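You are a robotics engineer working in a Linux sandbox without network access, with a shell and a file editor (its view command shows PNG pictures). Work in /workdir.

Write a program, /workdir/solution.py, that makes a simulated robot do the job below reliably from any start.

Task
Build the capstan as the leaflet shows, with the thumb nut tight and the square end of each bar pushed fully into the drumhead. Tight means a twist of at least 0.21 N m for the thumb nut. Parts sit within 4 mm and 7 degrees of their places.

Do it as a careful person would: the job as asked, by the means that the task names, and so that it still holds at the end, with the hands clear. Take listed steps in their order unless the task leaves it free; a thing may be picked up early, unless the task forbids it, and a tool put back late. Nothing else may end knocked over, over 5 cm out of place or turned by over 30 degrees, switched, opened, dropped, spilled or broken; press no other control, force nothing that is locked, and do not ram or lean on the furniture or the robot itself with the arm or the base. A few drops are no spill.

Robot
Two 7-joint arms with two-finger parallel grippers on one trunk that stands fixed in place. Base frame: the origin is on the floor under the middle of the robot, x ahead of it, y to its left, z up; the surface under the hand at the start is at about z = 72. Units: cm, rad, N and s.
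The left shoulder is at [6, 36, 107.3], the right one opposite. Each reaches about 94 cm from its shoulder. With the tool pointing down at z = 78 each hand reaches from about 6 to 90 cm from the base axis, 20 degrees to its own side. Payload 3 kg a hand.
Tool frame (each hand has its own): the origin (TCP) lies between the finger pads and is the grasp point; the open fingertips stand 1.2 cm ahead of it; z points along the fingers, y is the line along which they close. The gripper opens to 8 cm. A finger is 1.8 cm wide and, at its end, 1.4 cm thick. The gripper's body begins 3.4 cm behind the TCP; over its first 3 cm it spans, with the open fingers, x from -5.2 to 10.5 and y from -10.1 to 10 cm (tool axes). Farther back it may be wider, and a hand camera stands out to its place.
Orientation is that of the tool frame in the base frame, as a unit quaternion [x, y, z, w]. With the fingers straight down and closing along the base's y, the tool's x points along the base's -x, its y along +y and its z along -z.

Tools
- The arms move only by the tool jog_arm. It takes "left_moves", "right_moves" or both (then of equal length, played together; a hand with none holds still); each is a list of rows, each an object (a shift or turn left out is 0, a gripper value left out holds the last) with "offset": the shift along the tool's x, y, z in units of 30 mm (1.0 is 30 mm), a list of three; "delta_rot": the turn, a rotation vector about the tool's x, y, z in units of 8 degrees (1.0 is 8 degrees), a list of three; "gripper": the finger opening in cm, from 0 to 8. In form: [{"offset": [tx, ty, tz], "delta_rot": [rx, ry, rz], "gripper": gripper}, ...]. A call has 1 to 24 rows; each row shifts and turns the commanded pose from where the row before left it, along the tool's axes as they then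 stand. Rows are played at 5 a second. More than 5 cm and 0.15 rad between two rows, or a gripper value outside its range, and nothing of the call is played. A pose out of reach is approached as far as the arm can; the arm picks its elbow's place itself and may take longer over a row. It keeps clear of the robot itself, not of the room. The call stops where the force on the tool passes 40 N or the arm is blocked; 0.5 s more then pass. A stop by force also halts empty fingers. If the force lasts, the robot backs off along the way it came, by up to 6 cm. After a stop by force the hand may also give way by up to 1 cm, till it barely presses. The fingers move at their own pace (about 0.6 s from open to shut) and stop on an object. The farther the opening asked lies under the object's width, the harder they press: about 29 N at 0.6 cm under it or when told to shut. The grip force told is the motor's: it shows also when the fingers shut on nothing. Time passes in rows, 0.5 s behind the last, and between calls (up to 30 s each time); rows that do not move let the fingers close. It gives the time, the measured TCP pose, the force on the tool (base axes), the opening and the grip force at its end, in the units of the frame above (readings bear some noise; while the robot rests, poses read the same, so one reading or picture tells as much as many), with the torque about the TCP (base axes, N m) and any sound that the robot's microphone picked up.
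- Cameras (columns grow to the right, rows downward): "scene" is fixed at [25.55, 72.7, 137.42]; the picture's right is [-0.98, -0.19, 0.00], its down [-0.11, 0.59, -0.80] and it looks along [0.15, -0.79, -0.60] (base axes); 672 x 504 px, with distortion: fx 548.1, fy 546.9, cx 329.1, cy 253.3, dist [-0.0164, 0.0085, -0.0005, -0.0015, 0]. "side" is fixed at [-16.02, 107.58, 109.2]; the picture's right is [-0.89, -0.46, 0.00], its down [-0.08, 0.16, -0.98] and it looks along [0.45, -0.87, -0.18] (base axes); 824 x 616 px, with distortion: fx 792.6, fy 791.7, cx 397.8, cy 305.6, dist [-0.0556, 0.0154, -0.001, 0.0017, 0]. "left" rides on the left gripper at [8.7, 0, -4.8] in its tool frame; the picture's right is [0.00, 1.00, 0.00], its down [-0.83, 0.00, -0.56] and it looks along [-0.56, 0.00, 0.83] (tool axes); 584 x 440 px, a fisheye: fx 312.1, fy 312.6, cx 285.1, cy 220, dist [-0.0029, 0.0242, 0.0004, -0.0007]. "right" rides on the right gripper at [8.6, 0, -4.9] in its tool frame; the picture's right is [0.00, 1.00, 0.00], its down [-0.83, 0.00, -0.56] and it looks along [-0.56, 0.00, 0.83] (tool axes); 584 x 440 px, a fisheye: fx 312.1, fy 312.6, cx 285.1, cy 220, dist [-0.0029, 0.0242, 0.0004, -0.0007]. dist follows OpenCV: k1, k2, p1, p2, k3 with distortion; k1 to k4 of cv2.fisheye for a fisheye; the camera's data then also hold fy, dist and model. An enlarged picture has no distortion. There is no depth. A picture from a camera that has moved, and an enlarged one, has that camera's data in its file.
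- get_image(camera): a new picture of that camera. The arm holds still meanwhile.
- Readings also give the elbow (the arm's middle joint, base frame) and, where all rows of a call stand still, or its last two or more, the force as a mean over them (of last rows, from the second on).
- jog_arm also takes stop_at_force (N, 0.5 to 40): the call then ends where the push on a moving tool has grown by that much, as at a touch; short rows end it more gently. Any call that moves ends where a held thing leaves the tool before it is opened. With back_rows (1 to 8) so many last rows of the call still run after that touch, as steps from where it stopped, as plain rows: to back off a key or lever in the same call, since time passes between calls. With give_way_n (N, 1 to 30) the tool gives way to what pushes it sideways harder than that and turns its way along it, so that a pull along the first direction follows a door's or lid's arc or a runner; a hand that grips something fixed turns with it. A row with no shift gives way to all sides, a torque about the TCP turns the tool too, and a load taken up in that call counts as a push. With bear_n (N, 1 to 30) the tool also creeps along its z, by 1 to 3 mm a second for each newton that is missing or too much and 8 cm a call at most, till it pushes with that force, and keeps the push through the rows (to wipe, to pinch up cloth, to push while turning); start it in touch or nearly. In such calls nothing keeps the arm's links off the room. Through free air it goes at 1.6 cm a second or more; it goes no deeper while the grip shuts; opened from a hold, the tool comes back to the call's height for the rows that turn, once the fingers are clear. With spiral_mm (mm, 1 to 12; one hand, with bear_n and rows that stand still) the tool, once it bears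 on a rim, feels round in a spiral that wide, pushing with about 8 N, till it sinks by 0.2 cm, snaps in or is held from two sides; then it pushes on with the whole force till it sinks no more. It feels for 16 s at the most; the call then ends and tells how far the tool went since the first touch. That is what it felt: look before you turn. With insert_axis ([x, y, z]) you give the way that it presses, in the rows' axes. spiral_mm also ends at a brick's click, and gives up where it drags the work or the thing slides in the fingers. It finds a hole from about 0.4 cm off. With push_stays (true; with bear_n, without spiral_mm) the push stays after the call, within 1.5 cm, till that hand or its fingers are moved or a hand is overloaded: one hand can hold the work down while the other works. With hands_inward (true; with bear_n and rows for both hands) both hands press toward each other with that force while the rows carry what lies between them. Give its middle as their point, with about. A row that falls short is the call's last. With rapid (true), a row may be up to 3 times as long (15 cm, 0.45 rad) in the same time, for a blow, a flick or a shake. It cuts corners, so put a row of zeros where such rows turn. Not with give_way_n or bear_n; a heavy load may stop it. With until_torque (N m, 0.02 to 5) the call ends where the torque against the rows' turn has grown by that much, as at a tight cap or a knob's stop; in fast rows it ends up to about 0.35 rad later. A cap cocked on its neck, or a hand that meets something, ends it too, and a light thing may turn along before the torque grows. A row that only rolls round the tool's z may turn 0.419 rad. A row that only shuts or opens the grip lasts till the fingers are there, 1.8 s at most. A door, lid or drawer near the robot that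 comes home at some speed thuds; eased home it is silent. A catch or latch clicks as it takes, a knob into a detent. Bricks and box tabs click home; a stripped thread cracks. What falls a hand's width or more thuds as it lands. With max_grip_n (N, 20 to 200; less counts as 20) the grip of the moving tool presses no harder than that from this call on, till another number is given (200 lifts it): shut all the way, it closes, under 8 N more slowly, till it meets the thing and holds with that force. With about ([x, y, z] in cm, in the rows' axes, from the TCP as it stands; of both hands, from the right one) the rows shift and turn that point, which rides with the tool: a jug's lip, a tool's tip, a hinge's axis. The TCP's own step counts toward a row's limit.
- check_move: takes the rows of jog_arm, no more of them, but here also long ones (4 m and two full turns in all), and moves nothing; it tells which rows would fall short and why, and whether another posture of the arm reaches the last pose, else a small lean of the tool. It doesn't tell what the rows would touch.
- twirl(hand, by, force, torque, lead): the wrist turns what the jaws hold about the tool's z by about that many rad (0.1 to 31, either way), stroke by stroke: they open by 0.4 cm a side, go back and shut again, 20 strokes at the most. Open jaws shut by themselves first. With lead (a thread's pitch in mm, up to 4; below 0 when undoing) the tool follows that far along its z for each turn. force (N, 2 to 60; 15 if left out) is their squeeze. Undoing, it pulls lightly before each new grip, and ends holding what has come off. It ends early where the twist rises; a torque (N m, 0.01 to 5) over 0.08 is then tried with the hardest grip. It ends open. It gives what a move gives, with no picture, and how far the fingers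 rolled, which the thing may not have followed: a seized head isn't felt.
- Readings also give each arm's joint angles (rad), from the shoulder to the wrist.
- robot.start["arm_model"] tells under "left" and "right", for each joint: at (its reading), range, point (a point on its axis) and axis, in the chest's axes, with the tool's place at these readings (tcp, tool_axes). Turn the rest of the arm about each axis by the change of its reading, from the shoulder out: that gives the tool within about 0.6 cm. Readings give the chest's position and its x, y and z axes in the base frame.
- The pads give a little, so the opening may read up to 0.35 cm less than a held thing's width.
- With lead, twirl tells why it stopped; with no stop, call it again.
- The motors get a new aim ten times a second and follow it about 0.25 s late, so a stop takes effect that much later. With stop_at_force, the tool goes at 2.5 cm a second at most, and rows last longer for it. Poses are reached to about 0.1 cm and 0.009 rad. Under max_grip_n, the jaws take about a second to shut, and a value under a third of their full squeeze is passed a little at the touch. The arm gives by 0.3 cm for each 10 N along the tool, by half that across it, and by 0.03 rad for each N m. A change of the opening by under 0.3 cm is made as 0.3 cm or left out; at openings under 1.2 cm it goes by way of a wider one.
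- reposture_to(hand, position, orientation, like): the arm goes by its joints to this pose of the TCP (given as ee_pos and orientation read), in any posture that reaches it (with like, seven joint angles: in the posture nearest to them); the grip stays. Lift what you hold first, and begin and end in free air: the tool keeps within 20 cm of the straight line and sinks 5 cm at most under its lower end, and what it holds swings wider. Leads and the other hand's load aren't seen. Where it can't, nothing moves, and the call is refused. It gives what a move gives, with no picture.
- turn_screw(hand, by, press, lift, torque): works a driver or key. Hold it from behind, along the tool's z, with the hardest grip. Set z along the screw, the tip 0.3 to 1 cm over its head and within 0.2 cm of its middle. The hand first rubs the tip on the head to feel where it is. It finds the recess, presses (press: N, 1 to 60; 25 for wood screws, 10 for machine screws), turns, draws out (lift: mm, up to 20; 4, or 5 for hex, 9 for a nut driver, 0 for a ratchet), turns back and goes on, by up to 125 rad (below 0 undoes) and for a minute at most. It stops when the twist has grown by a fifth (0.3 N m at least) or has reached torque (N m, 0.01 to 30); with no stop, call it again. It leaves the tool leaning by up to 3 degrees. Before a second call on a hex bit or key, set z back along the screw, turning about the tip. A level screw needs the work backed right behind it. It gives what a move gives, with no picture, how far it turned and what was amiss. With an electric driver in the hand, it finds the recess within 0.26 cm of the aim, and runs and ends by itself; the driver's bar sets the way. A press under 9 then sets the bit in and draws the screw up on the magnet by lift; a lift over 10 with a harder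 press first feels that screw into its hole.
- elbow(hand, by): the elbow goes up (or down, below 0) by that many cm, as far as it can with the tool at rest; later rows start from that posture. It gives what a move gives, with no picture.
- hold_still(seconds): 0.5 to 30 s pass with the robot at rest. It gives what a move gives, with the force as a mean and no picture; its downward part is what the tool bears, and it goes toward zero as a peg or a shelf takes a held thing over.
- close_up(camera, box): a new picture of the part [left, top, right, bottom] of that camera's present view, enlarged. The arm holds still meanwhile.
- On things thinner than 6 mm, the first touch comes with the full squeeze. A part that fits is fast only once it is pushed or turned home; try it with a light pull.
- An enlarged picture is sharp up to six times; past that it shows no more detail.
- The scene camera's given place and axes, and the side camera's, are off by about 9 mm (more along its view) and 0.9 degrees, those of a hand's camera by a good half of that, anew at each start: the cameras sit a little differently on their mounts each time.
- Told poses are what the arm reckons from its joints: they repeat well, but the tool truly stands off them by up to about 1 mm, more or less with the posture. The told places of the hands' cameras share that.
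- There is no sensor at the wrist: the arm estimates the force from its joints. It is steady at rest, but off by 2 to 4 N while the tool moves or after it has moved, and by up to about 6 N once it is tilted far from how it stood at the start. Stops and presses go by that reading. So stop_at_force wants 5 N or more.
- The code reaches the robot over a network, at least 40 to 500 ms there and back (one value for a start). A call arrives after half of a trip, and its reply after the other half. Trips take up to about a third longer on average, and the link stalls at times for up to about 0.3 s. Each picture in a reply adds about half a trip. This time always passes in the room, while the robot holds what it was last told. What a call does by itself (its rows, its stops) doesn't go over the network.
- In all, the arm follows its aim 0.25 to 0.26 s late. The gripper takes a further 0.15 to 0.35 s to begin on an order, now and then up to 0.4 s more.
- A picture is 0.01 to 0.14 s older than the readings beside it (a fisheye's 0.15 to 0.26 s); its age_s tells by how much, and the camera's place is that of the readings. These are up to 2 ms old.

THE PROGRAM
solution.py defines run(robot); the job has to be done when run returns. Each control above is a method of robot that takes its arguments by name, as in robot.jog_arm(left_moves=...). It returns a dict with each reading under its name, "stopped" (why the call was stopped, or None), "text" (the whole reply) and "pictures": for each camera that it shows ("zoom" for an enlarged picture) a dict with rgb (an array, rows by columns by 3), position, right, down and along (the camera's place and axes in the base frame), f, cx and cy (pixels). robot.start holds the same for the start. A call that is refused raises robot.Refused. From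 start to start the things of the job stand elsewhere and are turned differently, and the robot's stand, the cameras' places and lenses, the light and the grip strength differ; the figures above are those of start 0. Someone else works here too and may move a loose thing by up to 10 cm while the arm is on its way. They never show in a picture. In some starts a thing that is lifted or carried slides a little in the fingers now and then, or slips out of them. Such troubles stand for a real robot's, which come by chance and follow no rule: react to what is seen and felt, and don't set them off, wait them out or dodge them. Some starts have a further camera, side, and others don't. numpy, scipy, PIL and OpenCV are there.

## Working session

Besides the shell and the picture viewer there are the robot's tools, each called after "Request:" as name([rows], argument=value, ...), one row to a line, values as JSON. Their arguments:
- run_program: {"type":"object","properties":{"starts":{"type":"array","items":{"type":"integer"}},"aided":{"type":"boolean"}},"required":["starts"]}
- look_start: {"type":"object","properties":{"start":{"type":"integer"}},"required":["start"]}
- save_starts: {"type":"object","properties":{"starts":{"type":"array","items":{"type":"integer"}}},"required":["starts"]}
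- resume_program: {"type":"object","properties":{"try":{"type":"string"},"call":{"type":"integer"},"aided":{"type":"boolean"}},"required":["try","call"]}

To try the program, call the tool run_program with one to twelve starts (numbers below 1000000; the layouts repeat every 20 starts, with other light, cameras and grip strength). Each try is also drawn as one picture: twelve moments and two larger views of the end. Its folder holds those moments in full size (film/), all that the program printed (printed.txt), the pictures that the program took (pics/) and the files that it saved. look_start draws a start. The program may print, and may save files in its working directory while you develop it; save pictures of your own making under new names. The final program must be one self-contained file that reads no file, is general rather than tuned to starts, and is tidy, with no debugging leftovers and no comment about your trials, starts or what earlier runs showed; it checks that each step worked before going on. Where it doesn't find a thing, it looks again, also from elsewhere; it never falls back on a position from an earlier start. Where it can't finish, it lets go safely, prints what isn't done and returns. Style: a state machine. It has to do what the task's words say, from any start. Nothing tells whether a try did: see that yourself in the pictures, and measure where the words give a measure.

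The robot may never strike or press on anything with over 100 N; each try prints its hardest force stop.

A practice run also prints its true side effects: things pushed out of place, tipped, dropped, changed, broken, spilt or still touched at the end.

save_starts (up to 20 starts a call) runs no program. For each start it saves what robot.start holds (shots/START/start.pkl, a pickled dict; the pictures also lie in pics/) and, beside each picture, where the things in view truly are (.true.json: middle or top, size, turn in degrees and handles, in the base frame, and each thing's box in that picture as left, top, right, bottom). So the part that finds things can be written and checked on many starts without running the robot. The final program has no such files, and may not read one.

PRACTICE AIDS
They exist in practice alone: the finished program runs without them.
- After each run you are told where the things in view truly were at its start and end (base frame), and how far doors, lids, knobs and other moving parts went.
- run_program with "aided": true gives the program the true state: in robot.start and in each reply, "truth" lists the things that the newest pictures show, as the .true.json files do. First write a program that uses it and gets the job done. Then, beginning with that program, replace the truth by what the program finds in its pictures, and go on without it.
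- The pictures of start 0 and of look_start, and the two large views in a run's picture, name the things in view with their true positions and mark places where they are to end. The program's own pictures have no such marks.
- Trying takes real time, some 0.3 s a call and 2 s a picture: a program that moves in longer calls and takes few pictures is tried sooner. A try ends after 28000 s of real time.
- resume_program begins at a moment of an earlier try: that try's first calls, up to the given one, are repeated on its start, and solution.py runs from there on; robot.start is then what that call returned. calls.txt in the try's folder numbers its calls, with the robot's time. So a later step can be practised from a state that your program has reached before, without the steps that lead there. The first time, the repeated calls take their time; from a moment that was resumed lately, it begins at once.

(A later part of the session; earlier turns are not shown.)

Request:
run_program(starts=[47,48,49,50,51,52,53,54,55,56,57,58])

```text
start 47: the program ran to its end; ended at 906 s after 445 calls; force stops 0; side effects: none; picture: runs/036_start47/film.png
truly, at the start (base frame, cm): capstan whelp middle [65.5, 23.5, 75.8], turned -90.0 degrees; capstan whelp middle [65.5, 29.0, 75.8], turned -90.0 degrees; capstan whelp middle [59.5, 23.5, 75.8], turned -90.0 degrees; capstan whelp middle [59.5, 29.0, 75.8], turned -90.0 degrees; capstan whelp middle [53.5, 23.5, 75.8], turned -90.0 degrees; capstan whelp middle [53.5, 29.0, 75.8], turned -90.0 degrees; drumhead middle [42.5, 29.4, 74.5], turned 58.0 degrees; capstan bar middle [66.5, -19.0, 74.1], turned -90.0 degrees; capstan bar middle [62.3, -19.0, 74.1], turned -90.0 degrees; capstan bar middle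 [58.1, -19.0, 74.1], turned -90.0 degrees; capstan bar middle [53.9, -19.0, 74.1], turned -90.0 degrees; capstan bar middle [49.7, -19.0, 74.1], turned -90.0 degrees; capstan bar middle [45.5, -19.0, 74.1], turned -90.0 degrees; thumb nut middle [37.8, 13.7, 72.9], turned -90.0 degrees; capstan barrel middle [59.0, 5.0, 78.7], turned -90.0 degrees; capstan board middle [56.0, 5.0, 72.9], turned -90.0 degrees
truly, at the end (base frame, cm): capstan whelp middle [61.5, 6.5, 77.4], turned 30.0 degrees; capstan whelp middle [56.5, 3.5, 77.4], turned -150.0 degrees; capstan whelp middle [59.0, 2.1, 77.4], turned -91.0 degrees; capstan whelp middle [61.5, 3.5, 77.4], turned -30.0 degrees; capstan whelp middle [56.4, 6.4, 77.4], turned 150.0 degrees; capstan whelp middle [59.0, 7.9, 77.4], turned 90.0 degrees; drumhead middle [58.9, 5.0, 82.1], turned 30.0 degrees; capstan bar middle [65.2, 8.6, 81.6], turned 30.0 degrees; capstan bar middle [65.2, 1.4, 81.6], turned -30.0 degrees; capstan bar middle [52.7, 1.3, 81.6], turned -150.0 degrees; capstan bar middle [58.9, 12.2, 81.6], turned 90.0 degrees; capstan bar middle [59.0, -2.3, 81.6], turned -90.0 degrees; capstan bar middle [52.6, 8.5, 81.6], turned 150.0 degrees; thumb nut middle [58.9, 5.0, 84.7], turned -129.0 degrees

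start 48: the program ran to its end; ended at 1775 s after 660 calls; force stops 0; side effects: none; picture: runs/036_start48/film.png
truly, at the start (base frame, cm): capstan whelp middle [55.5, 23.5, 75.8], turned -90.0 degrees; capstan whelp middle [55.5, 29.0, 75.8], turned -90.0 degrees; capstan whelp middle [49.5, 23.5, 75.8], turned -90.0 degrees; capstan whelp middle [49.5, 29.0, 75.8], turned -90.0 degrees; capstan whelp middle [43.5, 23.5, 75.8], turned -90.0 degrees; capstan whelp middle [43.5, 29.0, 75.8], turned -90.0 degrees; drumhead middle [32.6, 33.3, 74.5], turned -6.0 degrees; capstan bar middle [56.5, -19.0, 74.1], turned -90.0 degrees; capstan bar middle [52.3, -19.0, 74.1], turned -90.0 degrees; capstan bar middle [48.1, -19.0, 74.1], turned -90.0 degrees; capstan bar middle [43.9, -19.0, 74.1], turned -90.0 degrees; capstan bar middle [39.7, -19.0, 74.1], turned -90.0 degrees; capstan bar middle [35.5, -19.0, 74.1], turned -90.0 degrees; thumb nut middle [43.0, 34.0, 73.8], turned -90.0 degrees; capstan leaflet middle [77.1, 1.0, 85.3], turned -96.0 degrees; capstan barrel middle [49.0, 5.0, 78.7], turned -90.0 degrees
truly, at the end (base frame, cm): capstan whelp middle [52.6, 1.2, 77.4], turned -95.0 degrees; capstan whelp middle [53.1, 7.0, 77.4], turned 85.0 degrees; capstan whelp middle [50.5, 5.7, 77.4], turned 145.0 degrees; capstan whelp middle [50.2, 2.8, 77.4], turned -155.0 degrees; capstan whelp middle [55.5, 5.3, 77.4], turned 25.0 degrees; capstan whelp middle [55.2, 2.4, 77.4], turned -35.0 degrees; drumhead middle [52.9, 4.1, 82.1], turned -92.0 degrees; capstan bar middle [59.3, 7.4, 81.6], turned 27.0 degrees; capstan bar middle [59.0, 0.2, 81.6], turned -32.0 degrees; capstan bar middle [52.6, -3.2, 81.6], turned -92.0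 degrees; capstan bar middle [46.8, 7.9, 81.6], turned 148.0 degrees; capstan bar middle [46.5, 0.7, 81.6], turned -152.0 degrees; capstan bar middle [53.2, 11.3, 81.6], turned 87.0 degrees; thumb nut middle [52.9, 4.1, 84.7], turned -167.0 degrees
t225 GRASP: the part has slipped out of the left hand
t366 CARRY: the part has slipped out of the left hand
t714 GRASP: the part has slipped out of the left hand
t968 TIGHTEN_NUT: the thumb nut does not come tight

start 49: the program ran to its end; ended at 1882 s after 555 calls; force stops 0; side effects: none; picture: runs/036_start49/film.png
truly, at the start (base frame, cm): capstan whelp middle [65.5, 8.5, 75.8], turned -90.0 degrees; capstan whelp middle [65.5, 14.0, 75.8], turned -90.0 degrees; capstan whelp middle [59.5, 8.5, 75.8], turned -90.0 degrees; capstan whelp middle [59.5, 14.0, 75.8], turned -90.0 degrees; capstan whelp middle [53.5, 8.5, 75.8], turned -90.0 degrees; capstan whelp middle [53.5, 14.0, 75.8], turned -90.0 degrees; drumhead middle [44.1, -18.8, 74.5], turned 97.0 degrees; capstan bar middle [66.5, -34.0, 74.1], turned -90.0 degrees; capstan bar middle [62.3, -34.0, 74.1], turned -90.0 degrees; capstan bar middle [58.1, -34.0, 74.1], turned -90.0 degrees; capstan bar middle [53.9, -34.0, 74.1], turned -90.0 degrees; capstan bar middle [49.7, -34.0, 74.1], turned -90.0 degrees; capstan bar middle [45.5, -34.0, 74.1], turned -90.0 degrees; thumb nut middle [38.3, -1.6, 73.2], turned 122.0 degrees; capstan barrel middle [59.0, -10.0, 78.7], turned -90.0 degrees; capstan board middle [56.0, -10.0, 72.9], turned -90.0 degrees
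truly, at the end (base frame, cm): capstan whelp middle [61.4, -8.4, 77.4], turned 30.0 degrees; capstan whelp middle [56.4, -8.4, 77.4], turned 150.0 degrees; capstan whelp middle [58.9, -12.7, 77.4], turned -90.0 degrees; capstan whelp middle [61.4, -11.3, 77.4], turned -30.0 degrees; capstan whelp middle [56.4, -11.3, 77.4], turned -150.0 degrees; capstan whelp middle [58.9, -6.9, 77.4], turned 90.0 degrees; drumhead middle [58.9, -9.8, 82.1], turned 91.0 degrees; capstan bar middle [66.5, -34.0, 74.1], turned -90.0 degrees; capstan bar middle [62.3, -34.0, 74.1], turned -90.0 degrees; capstan bar middle [58.1, -34.0, 74.1], turned -90.0 degrees; capstan bar middle [53.9, -34.0, 74.1], turned -90.0 degrees; capstan bar middle [49.7, -34.0, 74.1], turned -90.0 degrees; capstan bar middle [45.5, -34.0, 74.1], turned -90.0 degrees; thumb nut middle [58.9, -9.8, 84.7], turned 140.0 degrees
t95 CARRY: the part has slipped out of the right hand
t1086 TIGHTEN_NUT: the thumb nut does not come tight
t1115 GRASP: the thumb nut is no longer where it was
t1144 GRASP: the thumb nut is no longer where it was
t1176 GRASP: the thumb nut is no longer where it was
t1205 GRASP: the thumb nut is no longer where it was
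t1853 TIGHTEN_NUT: the thumb nut does not come tight
t1882 Not done: thumb nut, bar 1, bar 2, bar 3, bar 4, bar 5, bar 6

start 50: the program ran to its end; ended at 915 s after 436 calls; force stops 0; side effects: none; picture: runs/036_start50/film.png
truly, at the start (base frame, cm): capstan whelp middle [60.5, 18.5, 75.8], turned -90.0 degrees; capstan whelp middle [60.5, 24.0, 75.8], turned -90.0 degrees; capstan whelp middle [54.5, 18.5, 75.8], turned -90.0 degrees; capstan whelp middle [54.5, 24.0, 75.8], turned -90.0 degrees; capstan whelp middle [48.5, 18.5, 75.8], turned -90.0 degrees; capstan whelp middle [48.5, 24.0, 75.8], turned -90.0 degrees; drumhead middle [36.9, 15.7, 74.5], turned 151.0 degrees; capstan bar middle [61.5, -24.0, 74.1], turned -90.0 degrees; capstan bar middle [57.3, -24.0, 74.1], turned -90.0 degrees; capstan bar middle [53.1, -24.0, 74.1], turned -90.0 degrees; capstan bar middle [48.9, -24.0, 74.1], turned -90.0 degrees; capstan bar middle [44.7, -24.0, 74.1], turned -90.0 degrees; capstan bar middle [40.5, -24.0, 74.1], turned -90.0 degrees; thumb nut middle [46.2, 9.5, 73.8], turned 166.0 degrees; capstan barrel middle [54.0, 0.0, 78.7], turned -90.0 degrees; capstan board middle [51.0, 0.0, 72.9], turned -90.0 degrees
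truly, at the end (base frame, cm): capstan whelp middle [51.5, 1.5, 77.4], turned 150.0 degrees; capstan whelp middle [53.9, -2.9, 77.4], turned -90.0 degrees; capstan whelp middle [54.0, 2.9, 77.4], turned 90.0 degrees; capstan whelp middle [56.4, -1.4, 77.4], turned -30.0 degrees; capstan whelp middle [56.4, 1.5, 77.4], turned 30.0 degrees; capstan whelp middle [51.5, -1.4, 77.4], turned -150.0 degrees; drumhead middle [53.9, 0.0, 82.1], turned 150.0 degrees; capstan bar middle [47.7, -3.6, 81.6], turned -150.0 degrees; capstan bar middle [47.7, 3.6, 81.6], turned 150.0 degrees; capstan bar middle [54.0, 7.2, 81.6], turned 90.0 degrees; capstan bar middle [60.2, 3.6, 81.6], turned 30.0 degrees; capstan bar middle [53.9, -7.2, 81.6], turned -90.0 degrees; capstan bar middle [60.2, -3.7, 81.6], turned -31.0 degrees; thumb nut middle [54.0, 0.0, 84.7], turned 140.0 degrees

start 51: the program ran to its end; ended at 1169 s after 449 calls; force stops 0; side effects: none; picture: runs/036_start51/film.png
truly, at the start (base frame, cm): capstan whelp middle [55.5, 13.5, 75.8], turned -90.0 degrees; capstan whelp middle [55.5, 19.0, 75.8], turned -90.0 degrees; capstan whelp middle [49.5, 13.5, 75.8], turned -90.0 degrees; capstan whelp middle [49.5, 19.0, 75.8], turned -90.0 degrees; capstan whelp middle [43.5, 13.5, 75.8], turned -90.0 degrees; capstan whelp middle [43.5, 19.0, 75.8], turned -90.0 degrees; drumhead middle [32.3, 17.6, 74.5], turned -107.0 degrees; capstan bar middle [56.5, -29.0, 74.1], turned -90.0 degrees; capstan bar middle [52.3, -29.0, 74.1], turned -90.0 degrees; capstan bar middle [48.1, -29.0, 74.1], turned -90.0 degrees; capstan bar middle [43.9, -29.0, 74.1], turned -90.0 degrees; capstan bar middle [39.7, -29.0, 74.1], turned -90.0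 degrees; capstan bar middle [35.5, -29.0, 74.1], turned -90.0 degrees; thumb nut middle [38.4, 1.8, 73.8], turned 137.0 degrees; capstan barrel middle [49.0, -5.0, 78.7], turned -90.0 degrees; capstan board middle [46.0, -5.0, 72.9], turned -90.0 degrees
truly, at the end (base frame, cm): capstan whelp middle [51.5, -6.3, 77.4], turned -30.0 degrees; capstan whelp middle [46.4, -6.3, 77.4], turned -150.0 degrees; capstan whelp middle [46.4, -3.5, 77.4], turned 150.0 degrees; capstan whelp middle [48.9, -2.0, 77.4], turned 90.0 degrees; capstan whelp middle [49.0, -7.8, 77.4], turned -90.0 degrees; capstan whelp middle [51.5, -3.5, 77.4], turned 30.0 degrees; drumhead middle [48.9, -4.9, 82.1], turned -90.0 degrees; capstan bar middle [48.9, 2.3, 81.6], turned 90.0 degrees; capstan bar middle [42.7, -1.3, 81.6], turned 150.0 degrees; capstan bar middle [55.2, -8.5, 81.6], turned -30.0 degrees; capstan bar middle [49.0, -12.1, 81.6], turned -90.0 degrees; capstan bar middle [42.7, -8.5, 81.6], turned -150.0 degrees; capstan bar middle [55.2, -1.3, 81.6], turned 30.0 degrees; thumb nut middle [48.9, -4.9, 84.7], turned 140.0 degrees

start 52: the program ran to its end; ended at 916 s after 433 calls; force stops 0; side effects: none; picture: runs/036_start52/film.png
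truly, at the start (base frame, cm): capstan whelp middle [65.5, 18.5, 75.8], turned -90.0 degrees; capstan whelp middle [65.5, 24.0, 75.8], turned -90.0 degrees; capstan whelp middle [59.5, 18.5, 75.8], turned -90.0 degrees; capstan whelp middle [59.5, 24.0, 75.8], turned -90.0 degrees; capstan whelp middle [53.5, 18.5, 75.8], turned -90.0 degrees; capstan whelp middle [53.5, 24.0, 75.8], turned -90.0 degrees; drumhead middle [45.4, 17.0, 74.5], turned 31.0 degrees; capstan bar middle [66.5, -24.0, 74.1], turned -90.0 degrees; capstan bar middle [62.3, -24.0, 74.1], turned -90.0 degrees; capstan bar middle [58.1, -24.0, 74.1], turned -90.0 degrees; capstan bar middle [53.9, -24.0, 74.1], turned -90.0 degrees; capstan bar middle [49.7, -24.0, 74.1], turned -90.0 degrees; capstan bar middle [45.5, -24.0, 74.1], turned -90.0 degrees; thumb nut middle [44.1, -0.9, 73.8], turned -33.0 degrees; capstan barrel middle [59.0, 0.0, 78.7], turned -90.0 degrees; capstan board middle [56.0, 0.0, 72.9], turned -90.0 degrees
truly, at the end (base frame, cm): capstan whelp middle [61.6, -1.5, 77.4], turned -30.0 degrees; capstan whelp middle [61.6, 1.4, 77.4], turned 30.0 degrees; capstan whelp middle [59.0, -2.9, 77.4], turned -90.0 degrees; capstan whelp middle [59.1, 2.9, 77.4], turned 90.0 degrees; capstan whelp middle [56.5, 1.4, 77.4], turned 150.0 degrees; capstan whelp middle [56.5, -1.5, 77.4], turned -150.0 degrees; drumhead middle [59.1, -0.1, 82.1], turned 30.0 degrees; capstan bar middle [52.8, 3.6, 81.6], turned 150.0 degrees; capstan bar middle [59.1, 7.2, 81.6], turned 90.0 degrees; capstan bar middle [59.1, -7.3, 81.6], turned -90.0 degrees; capstan bar middle [65.3, -3.7, 81.6], turned -30.0 degrees; capstan bar middle [65.3, 3.5, 81.6], turned 30.0 degrees; capstan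 bar middle [52.8, -3.7, 81.6], turned -150.0 degrees; thumb nut middle [59.0, -0.1, 84.7], turned -41.0 degrees

start 53: the program ran to its end; ended at 926 s after 455 calls; force stops 0; side effects: none; picture: runs/036_start53/film.png
truly, at the start (base frame, cm): capstan whelp middle [75.5, 23.5, 75.8], turned -90.0 degrees; capstan whelp middle [75.5, 29.0, 75.8], turned -90.0 degrees; capstan whelp middle [69.5, 23.5, 75.8], turned -90.0 degrees; capstan whelp middle [69.5, 29.0, 75.8], turned -90.0 degrees; capstan whelp middle [63.5, 23.5, 75.8], turned -90.0 degrees; capstan whelp middle [63.5, 29.0, 75.8], turned -90.0 degrees; drumhead middle [53.8, 28.9, 74.5], turned 140.0 degrees; capstan bar middle [76.5, -19.0, 74.1], turned -90.0 degrees; capstan bar middle [72.3, -19.0, 74.1], turned -90.0 degrees; capstan bar middle [68.1, -19.0, 74.1], turned -90.0 degrees; capstan bar middle [63.9, -19.0, 74.1], turned -90.0 degrees; capstan bar middle [59.7, -19.0, 74.1], turned -90.0 degrees; capstan bar middle [55.5, -19.0, 74.1], turned -90.0 degrees; thumb nut middle [61.2, 15.9, 73.8], turned 59.0 degrees; capstan barrel middle [69.0, 5.0, 78.7], turned -90.0 degrees; capstan board middle [66.0, 5.0, 72.9], turned -90.0 degrees
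truly, at the end (base frame, cm): capstan whelp middle [71.4, 3.6, 77.4], turned -30.0 degrees; capstan whelp middle [71.5, 6.5, 77.4], turned 30.0 degrees; capstan whelp middle [66.4, 3.6, 77.4], turned -150.0 degrees; capstan whelp middle [66.4, 6.5, 77.4], turned 150.0 degrees; capstan whelp middle [68.9, 2.1, 77.4], turned -90.0 degrees; capstan whelp middle [68.9, 7.9, 77.4], turned 90.0 degrees; drumhead middle [68.9, 5.0, 82.1], turned 151.0 degrees; capstan bar middle [62.8, 1.3, 81.6], turned -149.0 degrees; capstan bar middle [75.3, 1.5, 81.6], turned -29.0 degrees; capstan bar middle [62.7, 8.6, 81.6], turned 150.0 degrees; capstan bar middle [69.1, -2.2, 81.6], turned -89.0 degrees; capstan bar middle [75.1, 8.8, 81.6], turned 31.0 degrees; capstan bar middle [68.9, 12.4, 81.6], turned 90.0 degrees; thumb nut middle [68.9, 5.0, 84.7], turned 51.0 degrees

start 54: the program ran to its end; ended at 1050 s after 430 calls; force stops 0; side effects: none; picture: runs/036_start54/film.png
truly, at the start (base frame, cm): capstan whelp middle [70.5, 18.5, 75.8], turned -90.0 degrees; capstan whelp middle [70.5, 24.0, 75.8], turned -90.0 degrees; capstan whelp middle [64.5, 18.5, 75.8], turned -90.0 degrees; capstan whelp middle [64.5, 24.0, 75.8], turned -90.0 degrees; capstan whelp middle [58.5, 18.5, 75.8], turned -90.0 degrees; capstan whelp middle [58.5, 24.0, 75.8], turned -90.0 degrees; drumhead middle [48.8, 4.7, 74.5], turned 67.0 degrees; capstan bar middle [71.5, -24.0, 74.1], turned -90.0 degrees; capstan bar middle [67.3, -24.0, 74.1], turned -90.0 degrees; capstan bar middle [63.1, -24.0, 74.1], turned -90.0 degrees; capstan bar middle [58.9, -24.0, 74.1], turned -90.0 degrees; capstan bar middle [54.7, -24.0, 74.1], turned -90.0 degrees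; capstan bar middle [50.5, -24.0, 74.1], turned -90.0 degrees; thumb nut middle [55.6, 14.5, 73.8], turned -89.0 degrees; capstan barrel middle [64.0, 0.0, 78.7], turned -90.0 degrees; capstan board middle [61.0, 0.0, 72.9], turned -90.0 degrees
truly, at the end (base frame, cm): capstan whelp middle [66.4, -1.4, 77.4], turned -30.0 degrees; capstan whelp middle [66.5, 1.5, 77.4], turned 30.0 degrees; capstan whelp middle [61.4, -1.4, 77.4], turned -150.0 degrees; capstan whelp middle [61.4, 1.5, 77.4], turned 150.0 degrees; capstan whelp middle [63.9, 2.9, 77.4], turned 90.0 degrees; capstan whelp middle [63.9, -2.9, 77.4], turned -90.0 degrees; drumhead middle [63.9, 0.0, 82.1], turned 30.0 degrees; capstan bar middle [57.7, 3.7, 81.6], turned 150.0 degrees; capstan bar middle [57.7, -3.5, 81.6], turned -150.0 degrees; capstan bar middle [70.2, 3.6, 81.6], turned 30.0 degrees; capstan bar middle [63.9, -7.2, 81.6], turned -90.0 degrees; capstan bar middle [64.0, 7.2, 81.6], turned 90.0 degrees; capstan bar middle [70.2, -3.6, 81.6], turned -30.0 degrees; thumb nut middle [63.9, 0.0, 84.7], turned -161.0 degrees

start 55: the program ran to its end; ended at 965 s after 425 calls; force stops 0; side effects: none; picture: runs/036_start55/film.png
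truly, at the start (base frame, cm): capstan whelp middle [70.5, 13.5, 75.8], turned -90.0 degrees; capstan whelp middle [70.5, 19.0, 75.8], turned -90.0 degrees; capstan whelp middle [64.5, 13.5, 75.8], turned -90.0 degrees; capstan whelp middle [64.5, 19.0, 75.8], turned -90.0 degrees; capstan whelp middle [58.5, 13.5, 75.8], turned -90.0 degrees; capstan whelp middle [58.5, 19.0, 75.8], turned -90.0 degrees; drumhead middle [48.1, 8.6, 74.5], turned -167.0 degrees; capstan bar middle [71.5, -29.0, 74.1], turned -90.0 degrees; capstan bar middle [67.3, -29.0, 74.1], turned -90.0 degrees; capstan bar middle [63.1, -29.0, 74.1], turned -90.0 degrees; capstan bar middle [58.9, -29.0, 74.1], turned -90.0 degrees; capstan bar middle [54.7, -29.0, 74.1], turned -90.0 degrees; capstan bar middle [50.5, -29.0, 74.1], turned -90.0 degrees; thumb nut middle [53.2, 27.3, 73.8], turned 121.0 degrees; capstan barrel middle [64.0, -5.0, 78.7], turned -90.0 degrees; capstan board middle [61.0, -5.0, 72.9], turned -90.0 degrees
truly, at the end (base frame, cm): capstan whelp middle [63.7, -8.0, 77.4], turned -91.0 degrees; capstan whelp middle [66.4, -3.7, 77.4], turned 28.0 degrees; capstan whelp middle [61.3, -6.5, 77.4], turned -151.0 degrees; capstan whelp middle [66.3, -6.6, 77.4], turned -31.0 degrees; capstan whelp middle [63.9, -2.1, 77.4], turned 88.0 degrees; capstan whelp middle [61.3, -3.6, 77.4], turned 149.0 degrees; drumhead middle [63.8, -5.1, 82.1], turned -151.0 degrees; capstan bar middle [70.0, -8.8, 81.6], turned -31.0 degrees; capstan bar middle [64.0, 2.1, 81.6], turned 88.0 degrees; capstan bar middle [63.6, -12.3, 81.6], turned -91.0 degrees; capstan bar middle [57.7, -1.3, 81.6], turned 149.0 degrees; capstan bar middle [70.1, -1.6, 81.6], turned 29.0 degrees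; capstan bar middle [57.5, -8.6, 81.6], turned -151.0 degrees; thumb nut middle [63.8, -5.1, 84.7], turned 79.0 degrees

start 56: the program ran to its end; ended at 912 s after 423 calls; force stops 0; side effects: none; picture: runs/036_start56/film.png
truly, at the start (base frame, cm): capstan whelp middle [60.5, 23.5, 75.8], turned -90.0 degrees; capstan whelp middle [60.5, 29.0, 75.8], turned -90.0 degrees; capstan whelp middle [54.5, 23.5, 75.8], turned -90.0 degrees; capstan whelp middle [54.5, 29.0, 75.8], turned -90.0 degrees; capstan whelp middle [48.5, 23.5, 75.8], turned -90.0 degrees; capstan whelp middle [48.5, 29.0, 75.8], turned -90.0 degrees; drumhead middle [37.6, -0.1, 74.5], turned 52.0 degrees; capstan bar middle [61.5, -19.0, 74.1], turned -90.0 degrees; capstan bar middle [57.3, -19.0, 74.1], turned -90.0 degrees; capstan bar middle [53.1, -19.0, 74.1], turned -90.0 degrees; capstan bar middle [48.9, -19.0, 74.1], turned -90.0 degrees; capstan bar middle [44.7, -19.0, 74.1], turned -90.0 degrees; capstan bar middle [40.5, -19.0, 74.1], turned -90.0 degrees; thumb nut middle [42.9, 12.3, 73.8], turned -65.0 degrees; capstan barrel middle [54.0, 5.0, 78.7], turned -90.0 degrees; capstan board middle [51.0, 5.0, 72.9], turned -90.0 degrees
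truly, at the end (base frame, cm): capstan whelp middle [51.4, 6.5, 77.4], turned 150.0 degrees; capstan whelp middle [56.4, 3.6, 77.4], turned -30.0 degrees; capstan whelp middle [54.0, 2.2, 77.4], turned -90.0 degrees; capstan whelp middle [56.5, 6.5, 77.4], turned 30.0 degrees; capstan whelp middle [51.5, 3.6, 77.4], turned -150.0 degrees; capstan whelp middle [54.0, 8.0, 77.4], turned 90.0 degrees; drumhead middle [54.0, 5.0, 82.1], turned 30.0 degrees; capstan bar middle [60.2, 8.7, 81.6], turned 30.0 degrees; capstan bar middle [47.7, 8.6, 81.6], turned 150.0 degrees; capstan bar middle [54.1, -2.2, 81.6], turned -89.0 degrees; capstan bar middle [60.3, 1.5, 81.6], turned -29.0 degrees; capstan bar middle [47.7, 1.4, 81.6], turned -150.0 degrees; capstan bar middle [53.9, 12.3, 81.6], turned 90.0 degrees; thumb nut middle [54.0, 5.0, 84.7], turned -100.0 degrees

start 57: the program ran to its end; ended at 1082 s after 464 calls; force stops 0; side effects: none; picture: runs/036_start57/film.png
truly, at the start (base frame, cm): capstan whelp middle [60.5, 23.5, 75.8], turned -90.0 degrees; capstan whelp middle [60.5, 29.0, 75.8], turned -90.0 degrees; capstan whelp middle [54.5, 23.5, 75.8], turned -90.0 degrees; capstan whelp middle [54.5, 29.0, 75.8], turned -90.0 degrees; capstan whelp middle [48.5, 23.5, 75.8], turned -90.0 degrees; capstan whelp middle [48.5, 29.0, 75.8], turned -90.0 degrees; drumhead middle [36.2, 20.2, 74.5], turned -145.0 degrees; capstan bar middle [61.5, -19.0, 74.1], turned -90.0 degrees; capstan bar middle [57.3, -19.0, 74.1], turned -90.0 degrees; capstan bar middle [53.1, -19.0, 74.1], turned -90.0 degrees; capstan bar middle [48.9, -19.0, 74.1], turned -90.0 degrees; capstan bar middle [44.7, -19.0, 74.1], turned -90.0 degrees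; capstan bar middle [40.5, -19.0, 74.1], turned -90.0 degrees; thumb nut middle [43.2, 4.2, 73.8], turned -149.0 degrees; capstan leaflet middle [82.3, 1.8, 85.3], turned -96.0 degrees; capstan barrel middle [54.0, 5.0, 78.7], turned -90.0 degrees
truly, at the end (base frame, cm): capstan whelp middle [56.2, 3.3, 77.4], turned -32.0 degrees; capstan whelp middle [51.3, 6.4, 77.4], turned 148.0 degrees; capstan whelp middle [53.8, 7.7, 77.4], turned 88.0 degrees; capstan whelp middle [56.3, 6.2, 77.4], turned 28.0 degrees; capstan whelp middle [53.6, 1.9, 77.4], turned -92.0 degrees; capstan whelp middle [51.1, 3.5, 77.4], turned -152.0 degrees; drumhead middle [53.8, 4.8, 82.1], turned -152.0 degrees; capstan bar middle [47.6, 8.6, 81.6], turned 148.0 degrees; capstan bar middle [59.9, 1.0, 81.6], turned -32.0 degrees; capstan bar middle [53.6, -2.4, 81.6], turned -91.0 degrees; capstan bar middle [54.0, 12.0, 81.6], turned 88.0 degrees; capstan bar middle [47.4, 1.4, 81.6], turned -152.0 degrees; capstan bar middle [60.1, 8.2, 81.6], turned 28.0 degrees; thumb nut middle [53.7, 4.8, 84.7], turned 165.0 degrees
t874 CARRY: the part has slipped out of the right hand

start 58: the program ran to its end; ended at 900 s after 460 calls; force stops 0; side effects: none; picture: runs/036_start58/film.png
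truly, at the start (base frame, cm): capstan whelp middle [60.5, 18.5, 75.8], turned -90.0 degrees; capstan whelp middle [60.5, 24.0, 75.8], turned -90.0 degrees; capstan whelp middle [54.5, 18.5, 75.8], turned -90.0 degrees; capstan whelp middle [54.5, 24.0, 75.8], turned -90.0 degrees; capstan whelp middle [48.5, 18.5, 75.8], turned -90.0 degrees; capstan whelp middle [48.5, 24.0, 75.8], turned -90.0 degrees; drumhead middle [39.4, 23.3, 74.5], turned -80.0 degrees; capstan bar middle [61.5, -24.0, 74.1], turned -90.0 degrees; capstan bar middle [57.3, -24.0, 74.1], turned -90.0 degrees; capstan bar middle [53.1, -24.0, 74.1], turned -90.0 degrees; capstan bar middle [48.9, -24.0, 74.1], turned -90.0 degrees; capstan bar middle [44.7, -24.0, 74.1], turned -90.0 degrees; capstan bar middle [40.5, -24.0, 74.1], turned -90.0 degrees; thumb nut middle [44.3, 32.1, 73.8], turned -103.0 degrees; capstan barrel middle [54.0, 0.0, 78.7], turned -90.0 degrees; capstan board middle [51.0, 0.0, 72.9], turned -90.0 degrees
truly, at the end (base frame, cm): capstan whelp middle [54.0, -2.9, 77.4], turned -90.0 degrees; capstan whelp middle [56.5, 1.5, 77.4], turned 30.0 degrees; capstan whelp middle [51.5, 1.4, 77.4], turned 150.0 degrees; capstan whelp middle [54.0, 2.9, 77.4], turned 90.0 degrees; capstan whelp middle [51.5, -1.4, 77.4], turned -150.0 degrees; capstan whelp middle [56.5, -1.4, 77.4], turned -30.0 degrees; drumhead middle [54.0, 0.0, 82.1], turned -90.0 degrees; capstan bar middle [60.2, 3.7, 81.6], turned 31.0 degrees; capstan bar middle [47.8, 3.6, 81.6], turned 150.0 degrees; capstan bar middle [54.1, -7.2, 81.6], turned -89.0 degrees; capstan bar middle [60.3, -3.6, 81.6], turned -29.0 degrees; capstan bar middle [47.8, -3.6, 81.6], turned -150.0 degrees; capstan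 bar middle [54.0, 7.2, 81.6], turned 90.0 degrees; thumb nut middle [54.0, 0.0, 84.7], turned -159.0 degrees
t391 CARRY: the part has slipped out of the left hand
```

```bash
cd /workdir && ls runs/036_start49 | head -30 | tr '\n' ' '; grep -n "STATE\|!!" runs/036_start49/log.txt | sed -n 45,140p | cut -c1-150
```

```text
calls.txt film film.png fits.pkl log.txt others.pkl pics printed.txt solution.py state_102.pkl state_103.pkl state_116.pkl state_129.pkl state_145.pkl state_153.pkl state_171.pkl state_183.pkl state_201.pkl state_214.pkl state_216.pkl state_218.pkl state_230.pkl state_242.pkl state_244.pkl state_246.pkl state_258.pkl state_269.pkl state_271.pkl state_273.pkl state_285.pkl 329:STATE grasp t 416.4 call 193 real 477 cpu 76 whelp 4 right 
340:STATE carry t 430.4 call 201 real 491 cpu 76 whelp 4 right 
348:STATE seat_whelp t 435.2 call 205 real 506 cpu 77 whelp 4 right 
365:STATE check t 451.9 call 214 real 538 cpu 77 whelp 4 right 
370:STATE choose t 453.4 call 216 real 541 cpu 78 whelp 4 right 
373:STATE measure t 458.2 call 218 real 544 cpu 78 whelp 6 left [65.62  8.64 75.8 ]
380:STATE plan t 465.1 call 222 real 557 cpu 80 whelp 6 left 
383:STATE grasp t 470.6 call 223 real 562 cpu 80 whelp 6 right 
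393:STATE carry t 483.6 call 230 real 576 cpu 81 whelp 6 right 
401:STATE seat_whelp t 489.0 call 234 real 591 cpu 82 whelp 6 right 
416:STATE check t 505.4 call 242 real 624 cpu 83 whelp 6 right 
421:STATE choose t 506.9 call 244 real 627 cpu 83 whelp 6 right 
424:STATE measure t 513.9 call 246 real 631 cpu 83 whelp 5 left [59.62 14.09 75.8 ]
431:STATE plan t 520.7 call 250 real 640 cpu 85 whelp 5 left 
434:STATE grasp t 525.7 call 251 real 643 cpu 85 whelp 5 right 
444:STATE carry t 538.6 call 258 real 656 cpu 85 whelp 5 right 
452:STATE seat_whelp t 543.1 call 262 real 668 cpu 86 whelp 5 right 
464:STATE check t 556.5 call 269 real 693 cpu 87 whelp 5 right 
469:STATE choose t 558.1 call 271 real 696 cpu 87 whelp 5 right 
472:STATE measure t 563.9 call 273 real 699 cpu 87 whelp 1 left [53.59 14.22 75.8 ]
479:STATE plan t 570.4 call 277 real 709 cpu 89 whelp 1 left 
481:STATE grasp t 570.4 call 277 real 709 cpu 89 whelp 1 left 
492:STATE carry t 585.2 call 285 real 723 cpu 90 whelp 1 left 
500:STATE seat_whelp t 591.8 call 289 real 738 cpu 91 whelp 1 left 
512:STATE check t 604.7 call 296 real 760 cpu 92 whelp 1 left 
517:STATE choose t 606.3 call 298 real 764 cpu 92 whelp 1 left 
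518:STATE measure t 606.3 call 298 real 764 cpu 92 whelp 2 left [65.62 14.14 75.8 ]
526:STATE plan t 615.0 call 303 real 773 cpu 94 whelp 2 left 
528:STATE grasp t 615.0 call 303 real 773 cpu 94 whelp 2 left 
539:STATE carry t 629.4 call 311 real 786 cpu 95 whelp 2 left 
547:STATE seat_whelp t 634.1 call 315 real 798 cpu 95 whelp 2 left 
559:STATE check t 647.4 call 322 real 820 cpu 96 whelp 2 left 
564:STATE inspect t 648.9 call 324 real 823 cpu 96 whelp 2 left 
579:STATE choose t 662.9 call 331 real 837 cpu 98 whelp 2 right 
580:STATE measure t 662.9 call 331 real 837 cpu 98 drumhead right [ 44.2  -18.84  74.55]
589:STATE plan t 672.3 call 336 real 848 cpu 101 drumhead right 
591:STATE grasp t 672.3 call 336 real 849 cpu 103 drumhead right 
602:STATE carry t 692.3 call 344 real 867 cpu 104 drumhead right 
610:STATE seat_drumhead t 696.3 call 348 real 878 cpu 106 drumhead right 
621:STATE check t 713.6 call 354 real 898 cpu 108 drumhead right 
626:STATE choose t 715.2 call 356 real 901 cpu 109 drumhead right 
627:STATE measure t 715.2 call 356 real 901 cpu 109 thumb nut right [38.82 -1.34 74.31]
637:STATE plan t 726.3 call 363 real 918 cpu 115 thumb nut right 
642:STATE grasp t 742.5 call 365 real 933 cpu 121 thumb nut left 
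653:STATE set_down t 757.5 call 373 real 949 cpu 121 thumb nut left 
665:STATE measure t 771.7 call 381 real 968 cpu 122 thumb nut left [42.37  5.02 73.69]
677:STATE plan t 785.3 call 390 real 986 cpu 125 thumb nut left 
679:STATE grasp t 785.3 call 390 real 988 cpu 127 thumb nut left 
690:STATE carry t 805.8 call 398 real 1004 cpu 127 thumb nut left 
698:STATE start_nut t 810.0 call 402 real 1014 cpu 128 thumb nut left 
706:STATE tighten_nut t 817.5 call 406 real 1025 cpu 129 thumb nut left 
715:!! TIGHTEN_NUT: the thumb nut does not come tight
716:STATE recover t 1085.9 call 410 real 1511 cpu 129 thumb nut left 
719:STATE survey t 1088.8 call 412 real 1513 cpu 129 thumb nut left 
729:STATE inspect t 1094.6 call 417 real 1521 cpu 131 thumb nut left 
737:STATE plan t 1107.1 call 422 real 1531 cpu 132 thumb nut right 
739:STATE grasp t 1107.1 call 422 real 1532 cpu 133 thumb nut right 
746:!! GRASP: the thumb nut is no longer where it was
747:STATE recover t 1114.7 call 426 real 1538 cpu 134 thumb nut right 
750:STATE survey t 1118.4 call 428 real 1540 cpu 134 thumb nut right 
760:STATE inspect t 1124.5 call 433 real 1548 cpu 136 thumb nut right 
768:STATE plan t 1136.9 call 438 real 1558 cpu 137 thumb nut right 
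770:STATE grasp t 1136.9 call 438 real 1559 cpu 138 thumb nut right 
777:!! GRASP: the thumb nut is no longer where it was
778:STATE recover t 1143.8 call 442 real 1564 cpu 139 thumb nut right 
781:STATE survey t 1147.5 call 444 real 1566 cpu 139 thumb nut right 
791:STATE inspect t 1153.3 call 449 real 1573 cpu 140 thumb nut right 
799:STATE plan t 1165.4 call 454 real 1582 cpu 141 thumb nut right 
802:STATE grasp t 1170.2 call 455 real 1586 cpu 142 thumb nut left 
809:!! GRASP: the thumb nut is no longer where it was
810:STATE recover t 1176.1 call 459 real 1591 cpu 143 thumb nut left 
813:STATE survey t 1179.8 call 461 real 1593 cpu 143 thumb nut left 
823:STATE inspect t 1185.7 call 466 real 1600 cpu 145 thumb nut left 
831:STATE plan t 1197.1 call 471 real 1609 cpu 146 thumb nut right 
833:STATE grasp t 1197.1 call 471 real 1611 cpu 147 thumb nut right 
840:!! GRASP: the thumb nut is no longer where it was
841:STATE recover t 1205.4 call 475 real 1617 cpu 148 thumb nut right 
844:STATE survey t 1208.9 call 477 real 1619 cpu 148 thumb nut right 
854:STATE inspect t 1215.9 call 482 real 1627 cpu 150 thumb nut right 
862:STATE plan t 1229.5 call 487 real 1637 cpu 151 thumb nut right 
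865:STATE grasp t 1234.4 call 488 real 1641 cpu 152 thumb nut left 
884:STATE carry t 1510.5 call 500 real 2108 cpu 153 thumb nut left 
892:STATE set_down t 1515.4 call 504 real 2119 cpu 154 thumb nut left 
905:STATE measure t 1534.6 call 512 real 2149 cpu 158 thumb nut left [42.32  4.03 73.69]
916:STATE plan t 1546.3 call 520 real 2160 cpu 161 thumb nut left 
918:STATE grasp t 1546.3 call 520 real 2161 cpu 162 thumb nut left 
929:STATE carry t 1565.9 call 528 real 2177 cpu 163 thumb nut left 
937:STATE start_nut t 1570.1 call 532 real 2187 cpu 163 thumb nut left 
945:STATE tighten_nut t 1577.1 call 536 real 2199 cpu 164 thumb nut left 
954:!! TIGHTEN_NUT: the thumb nut does not come tight
955:STATE recover t 1853.0 call 540 real 2728 cpu 164 thumb nut left 
958:STATE survey t 1855.9 call 542 real 2730 cpu 164 thumb nut left 
968:STATE inspect t 1863.9 call 547 real 2739 cpu 166 thumb nut left 
976:STATE give_up t 1876.0 call 552 real 2747 cpu 167 thumb nut right 
979:STATE finish t 1879.1 call 554 real 2749 cpu 167 thumb nut right 
981:!! Not done: thumb nut, bar 1, bar 2, bar 3, bar 4, bar 5, bar 6
```

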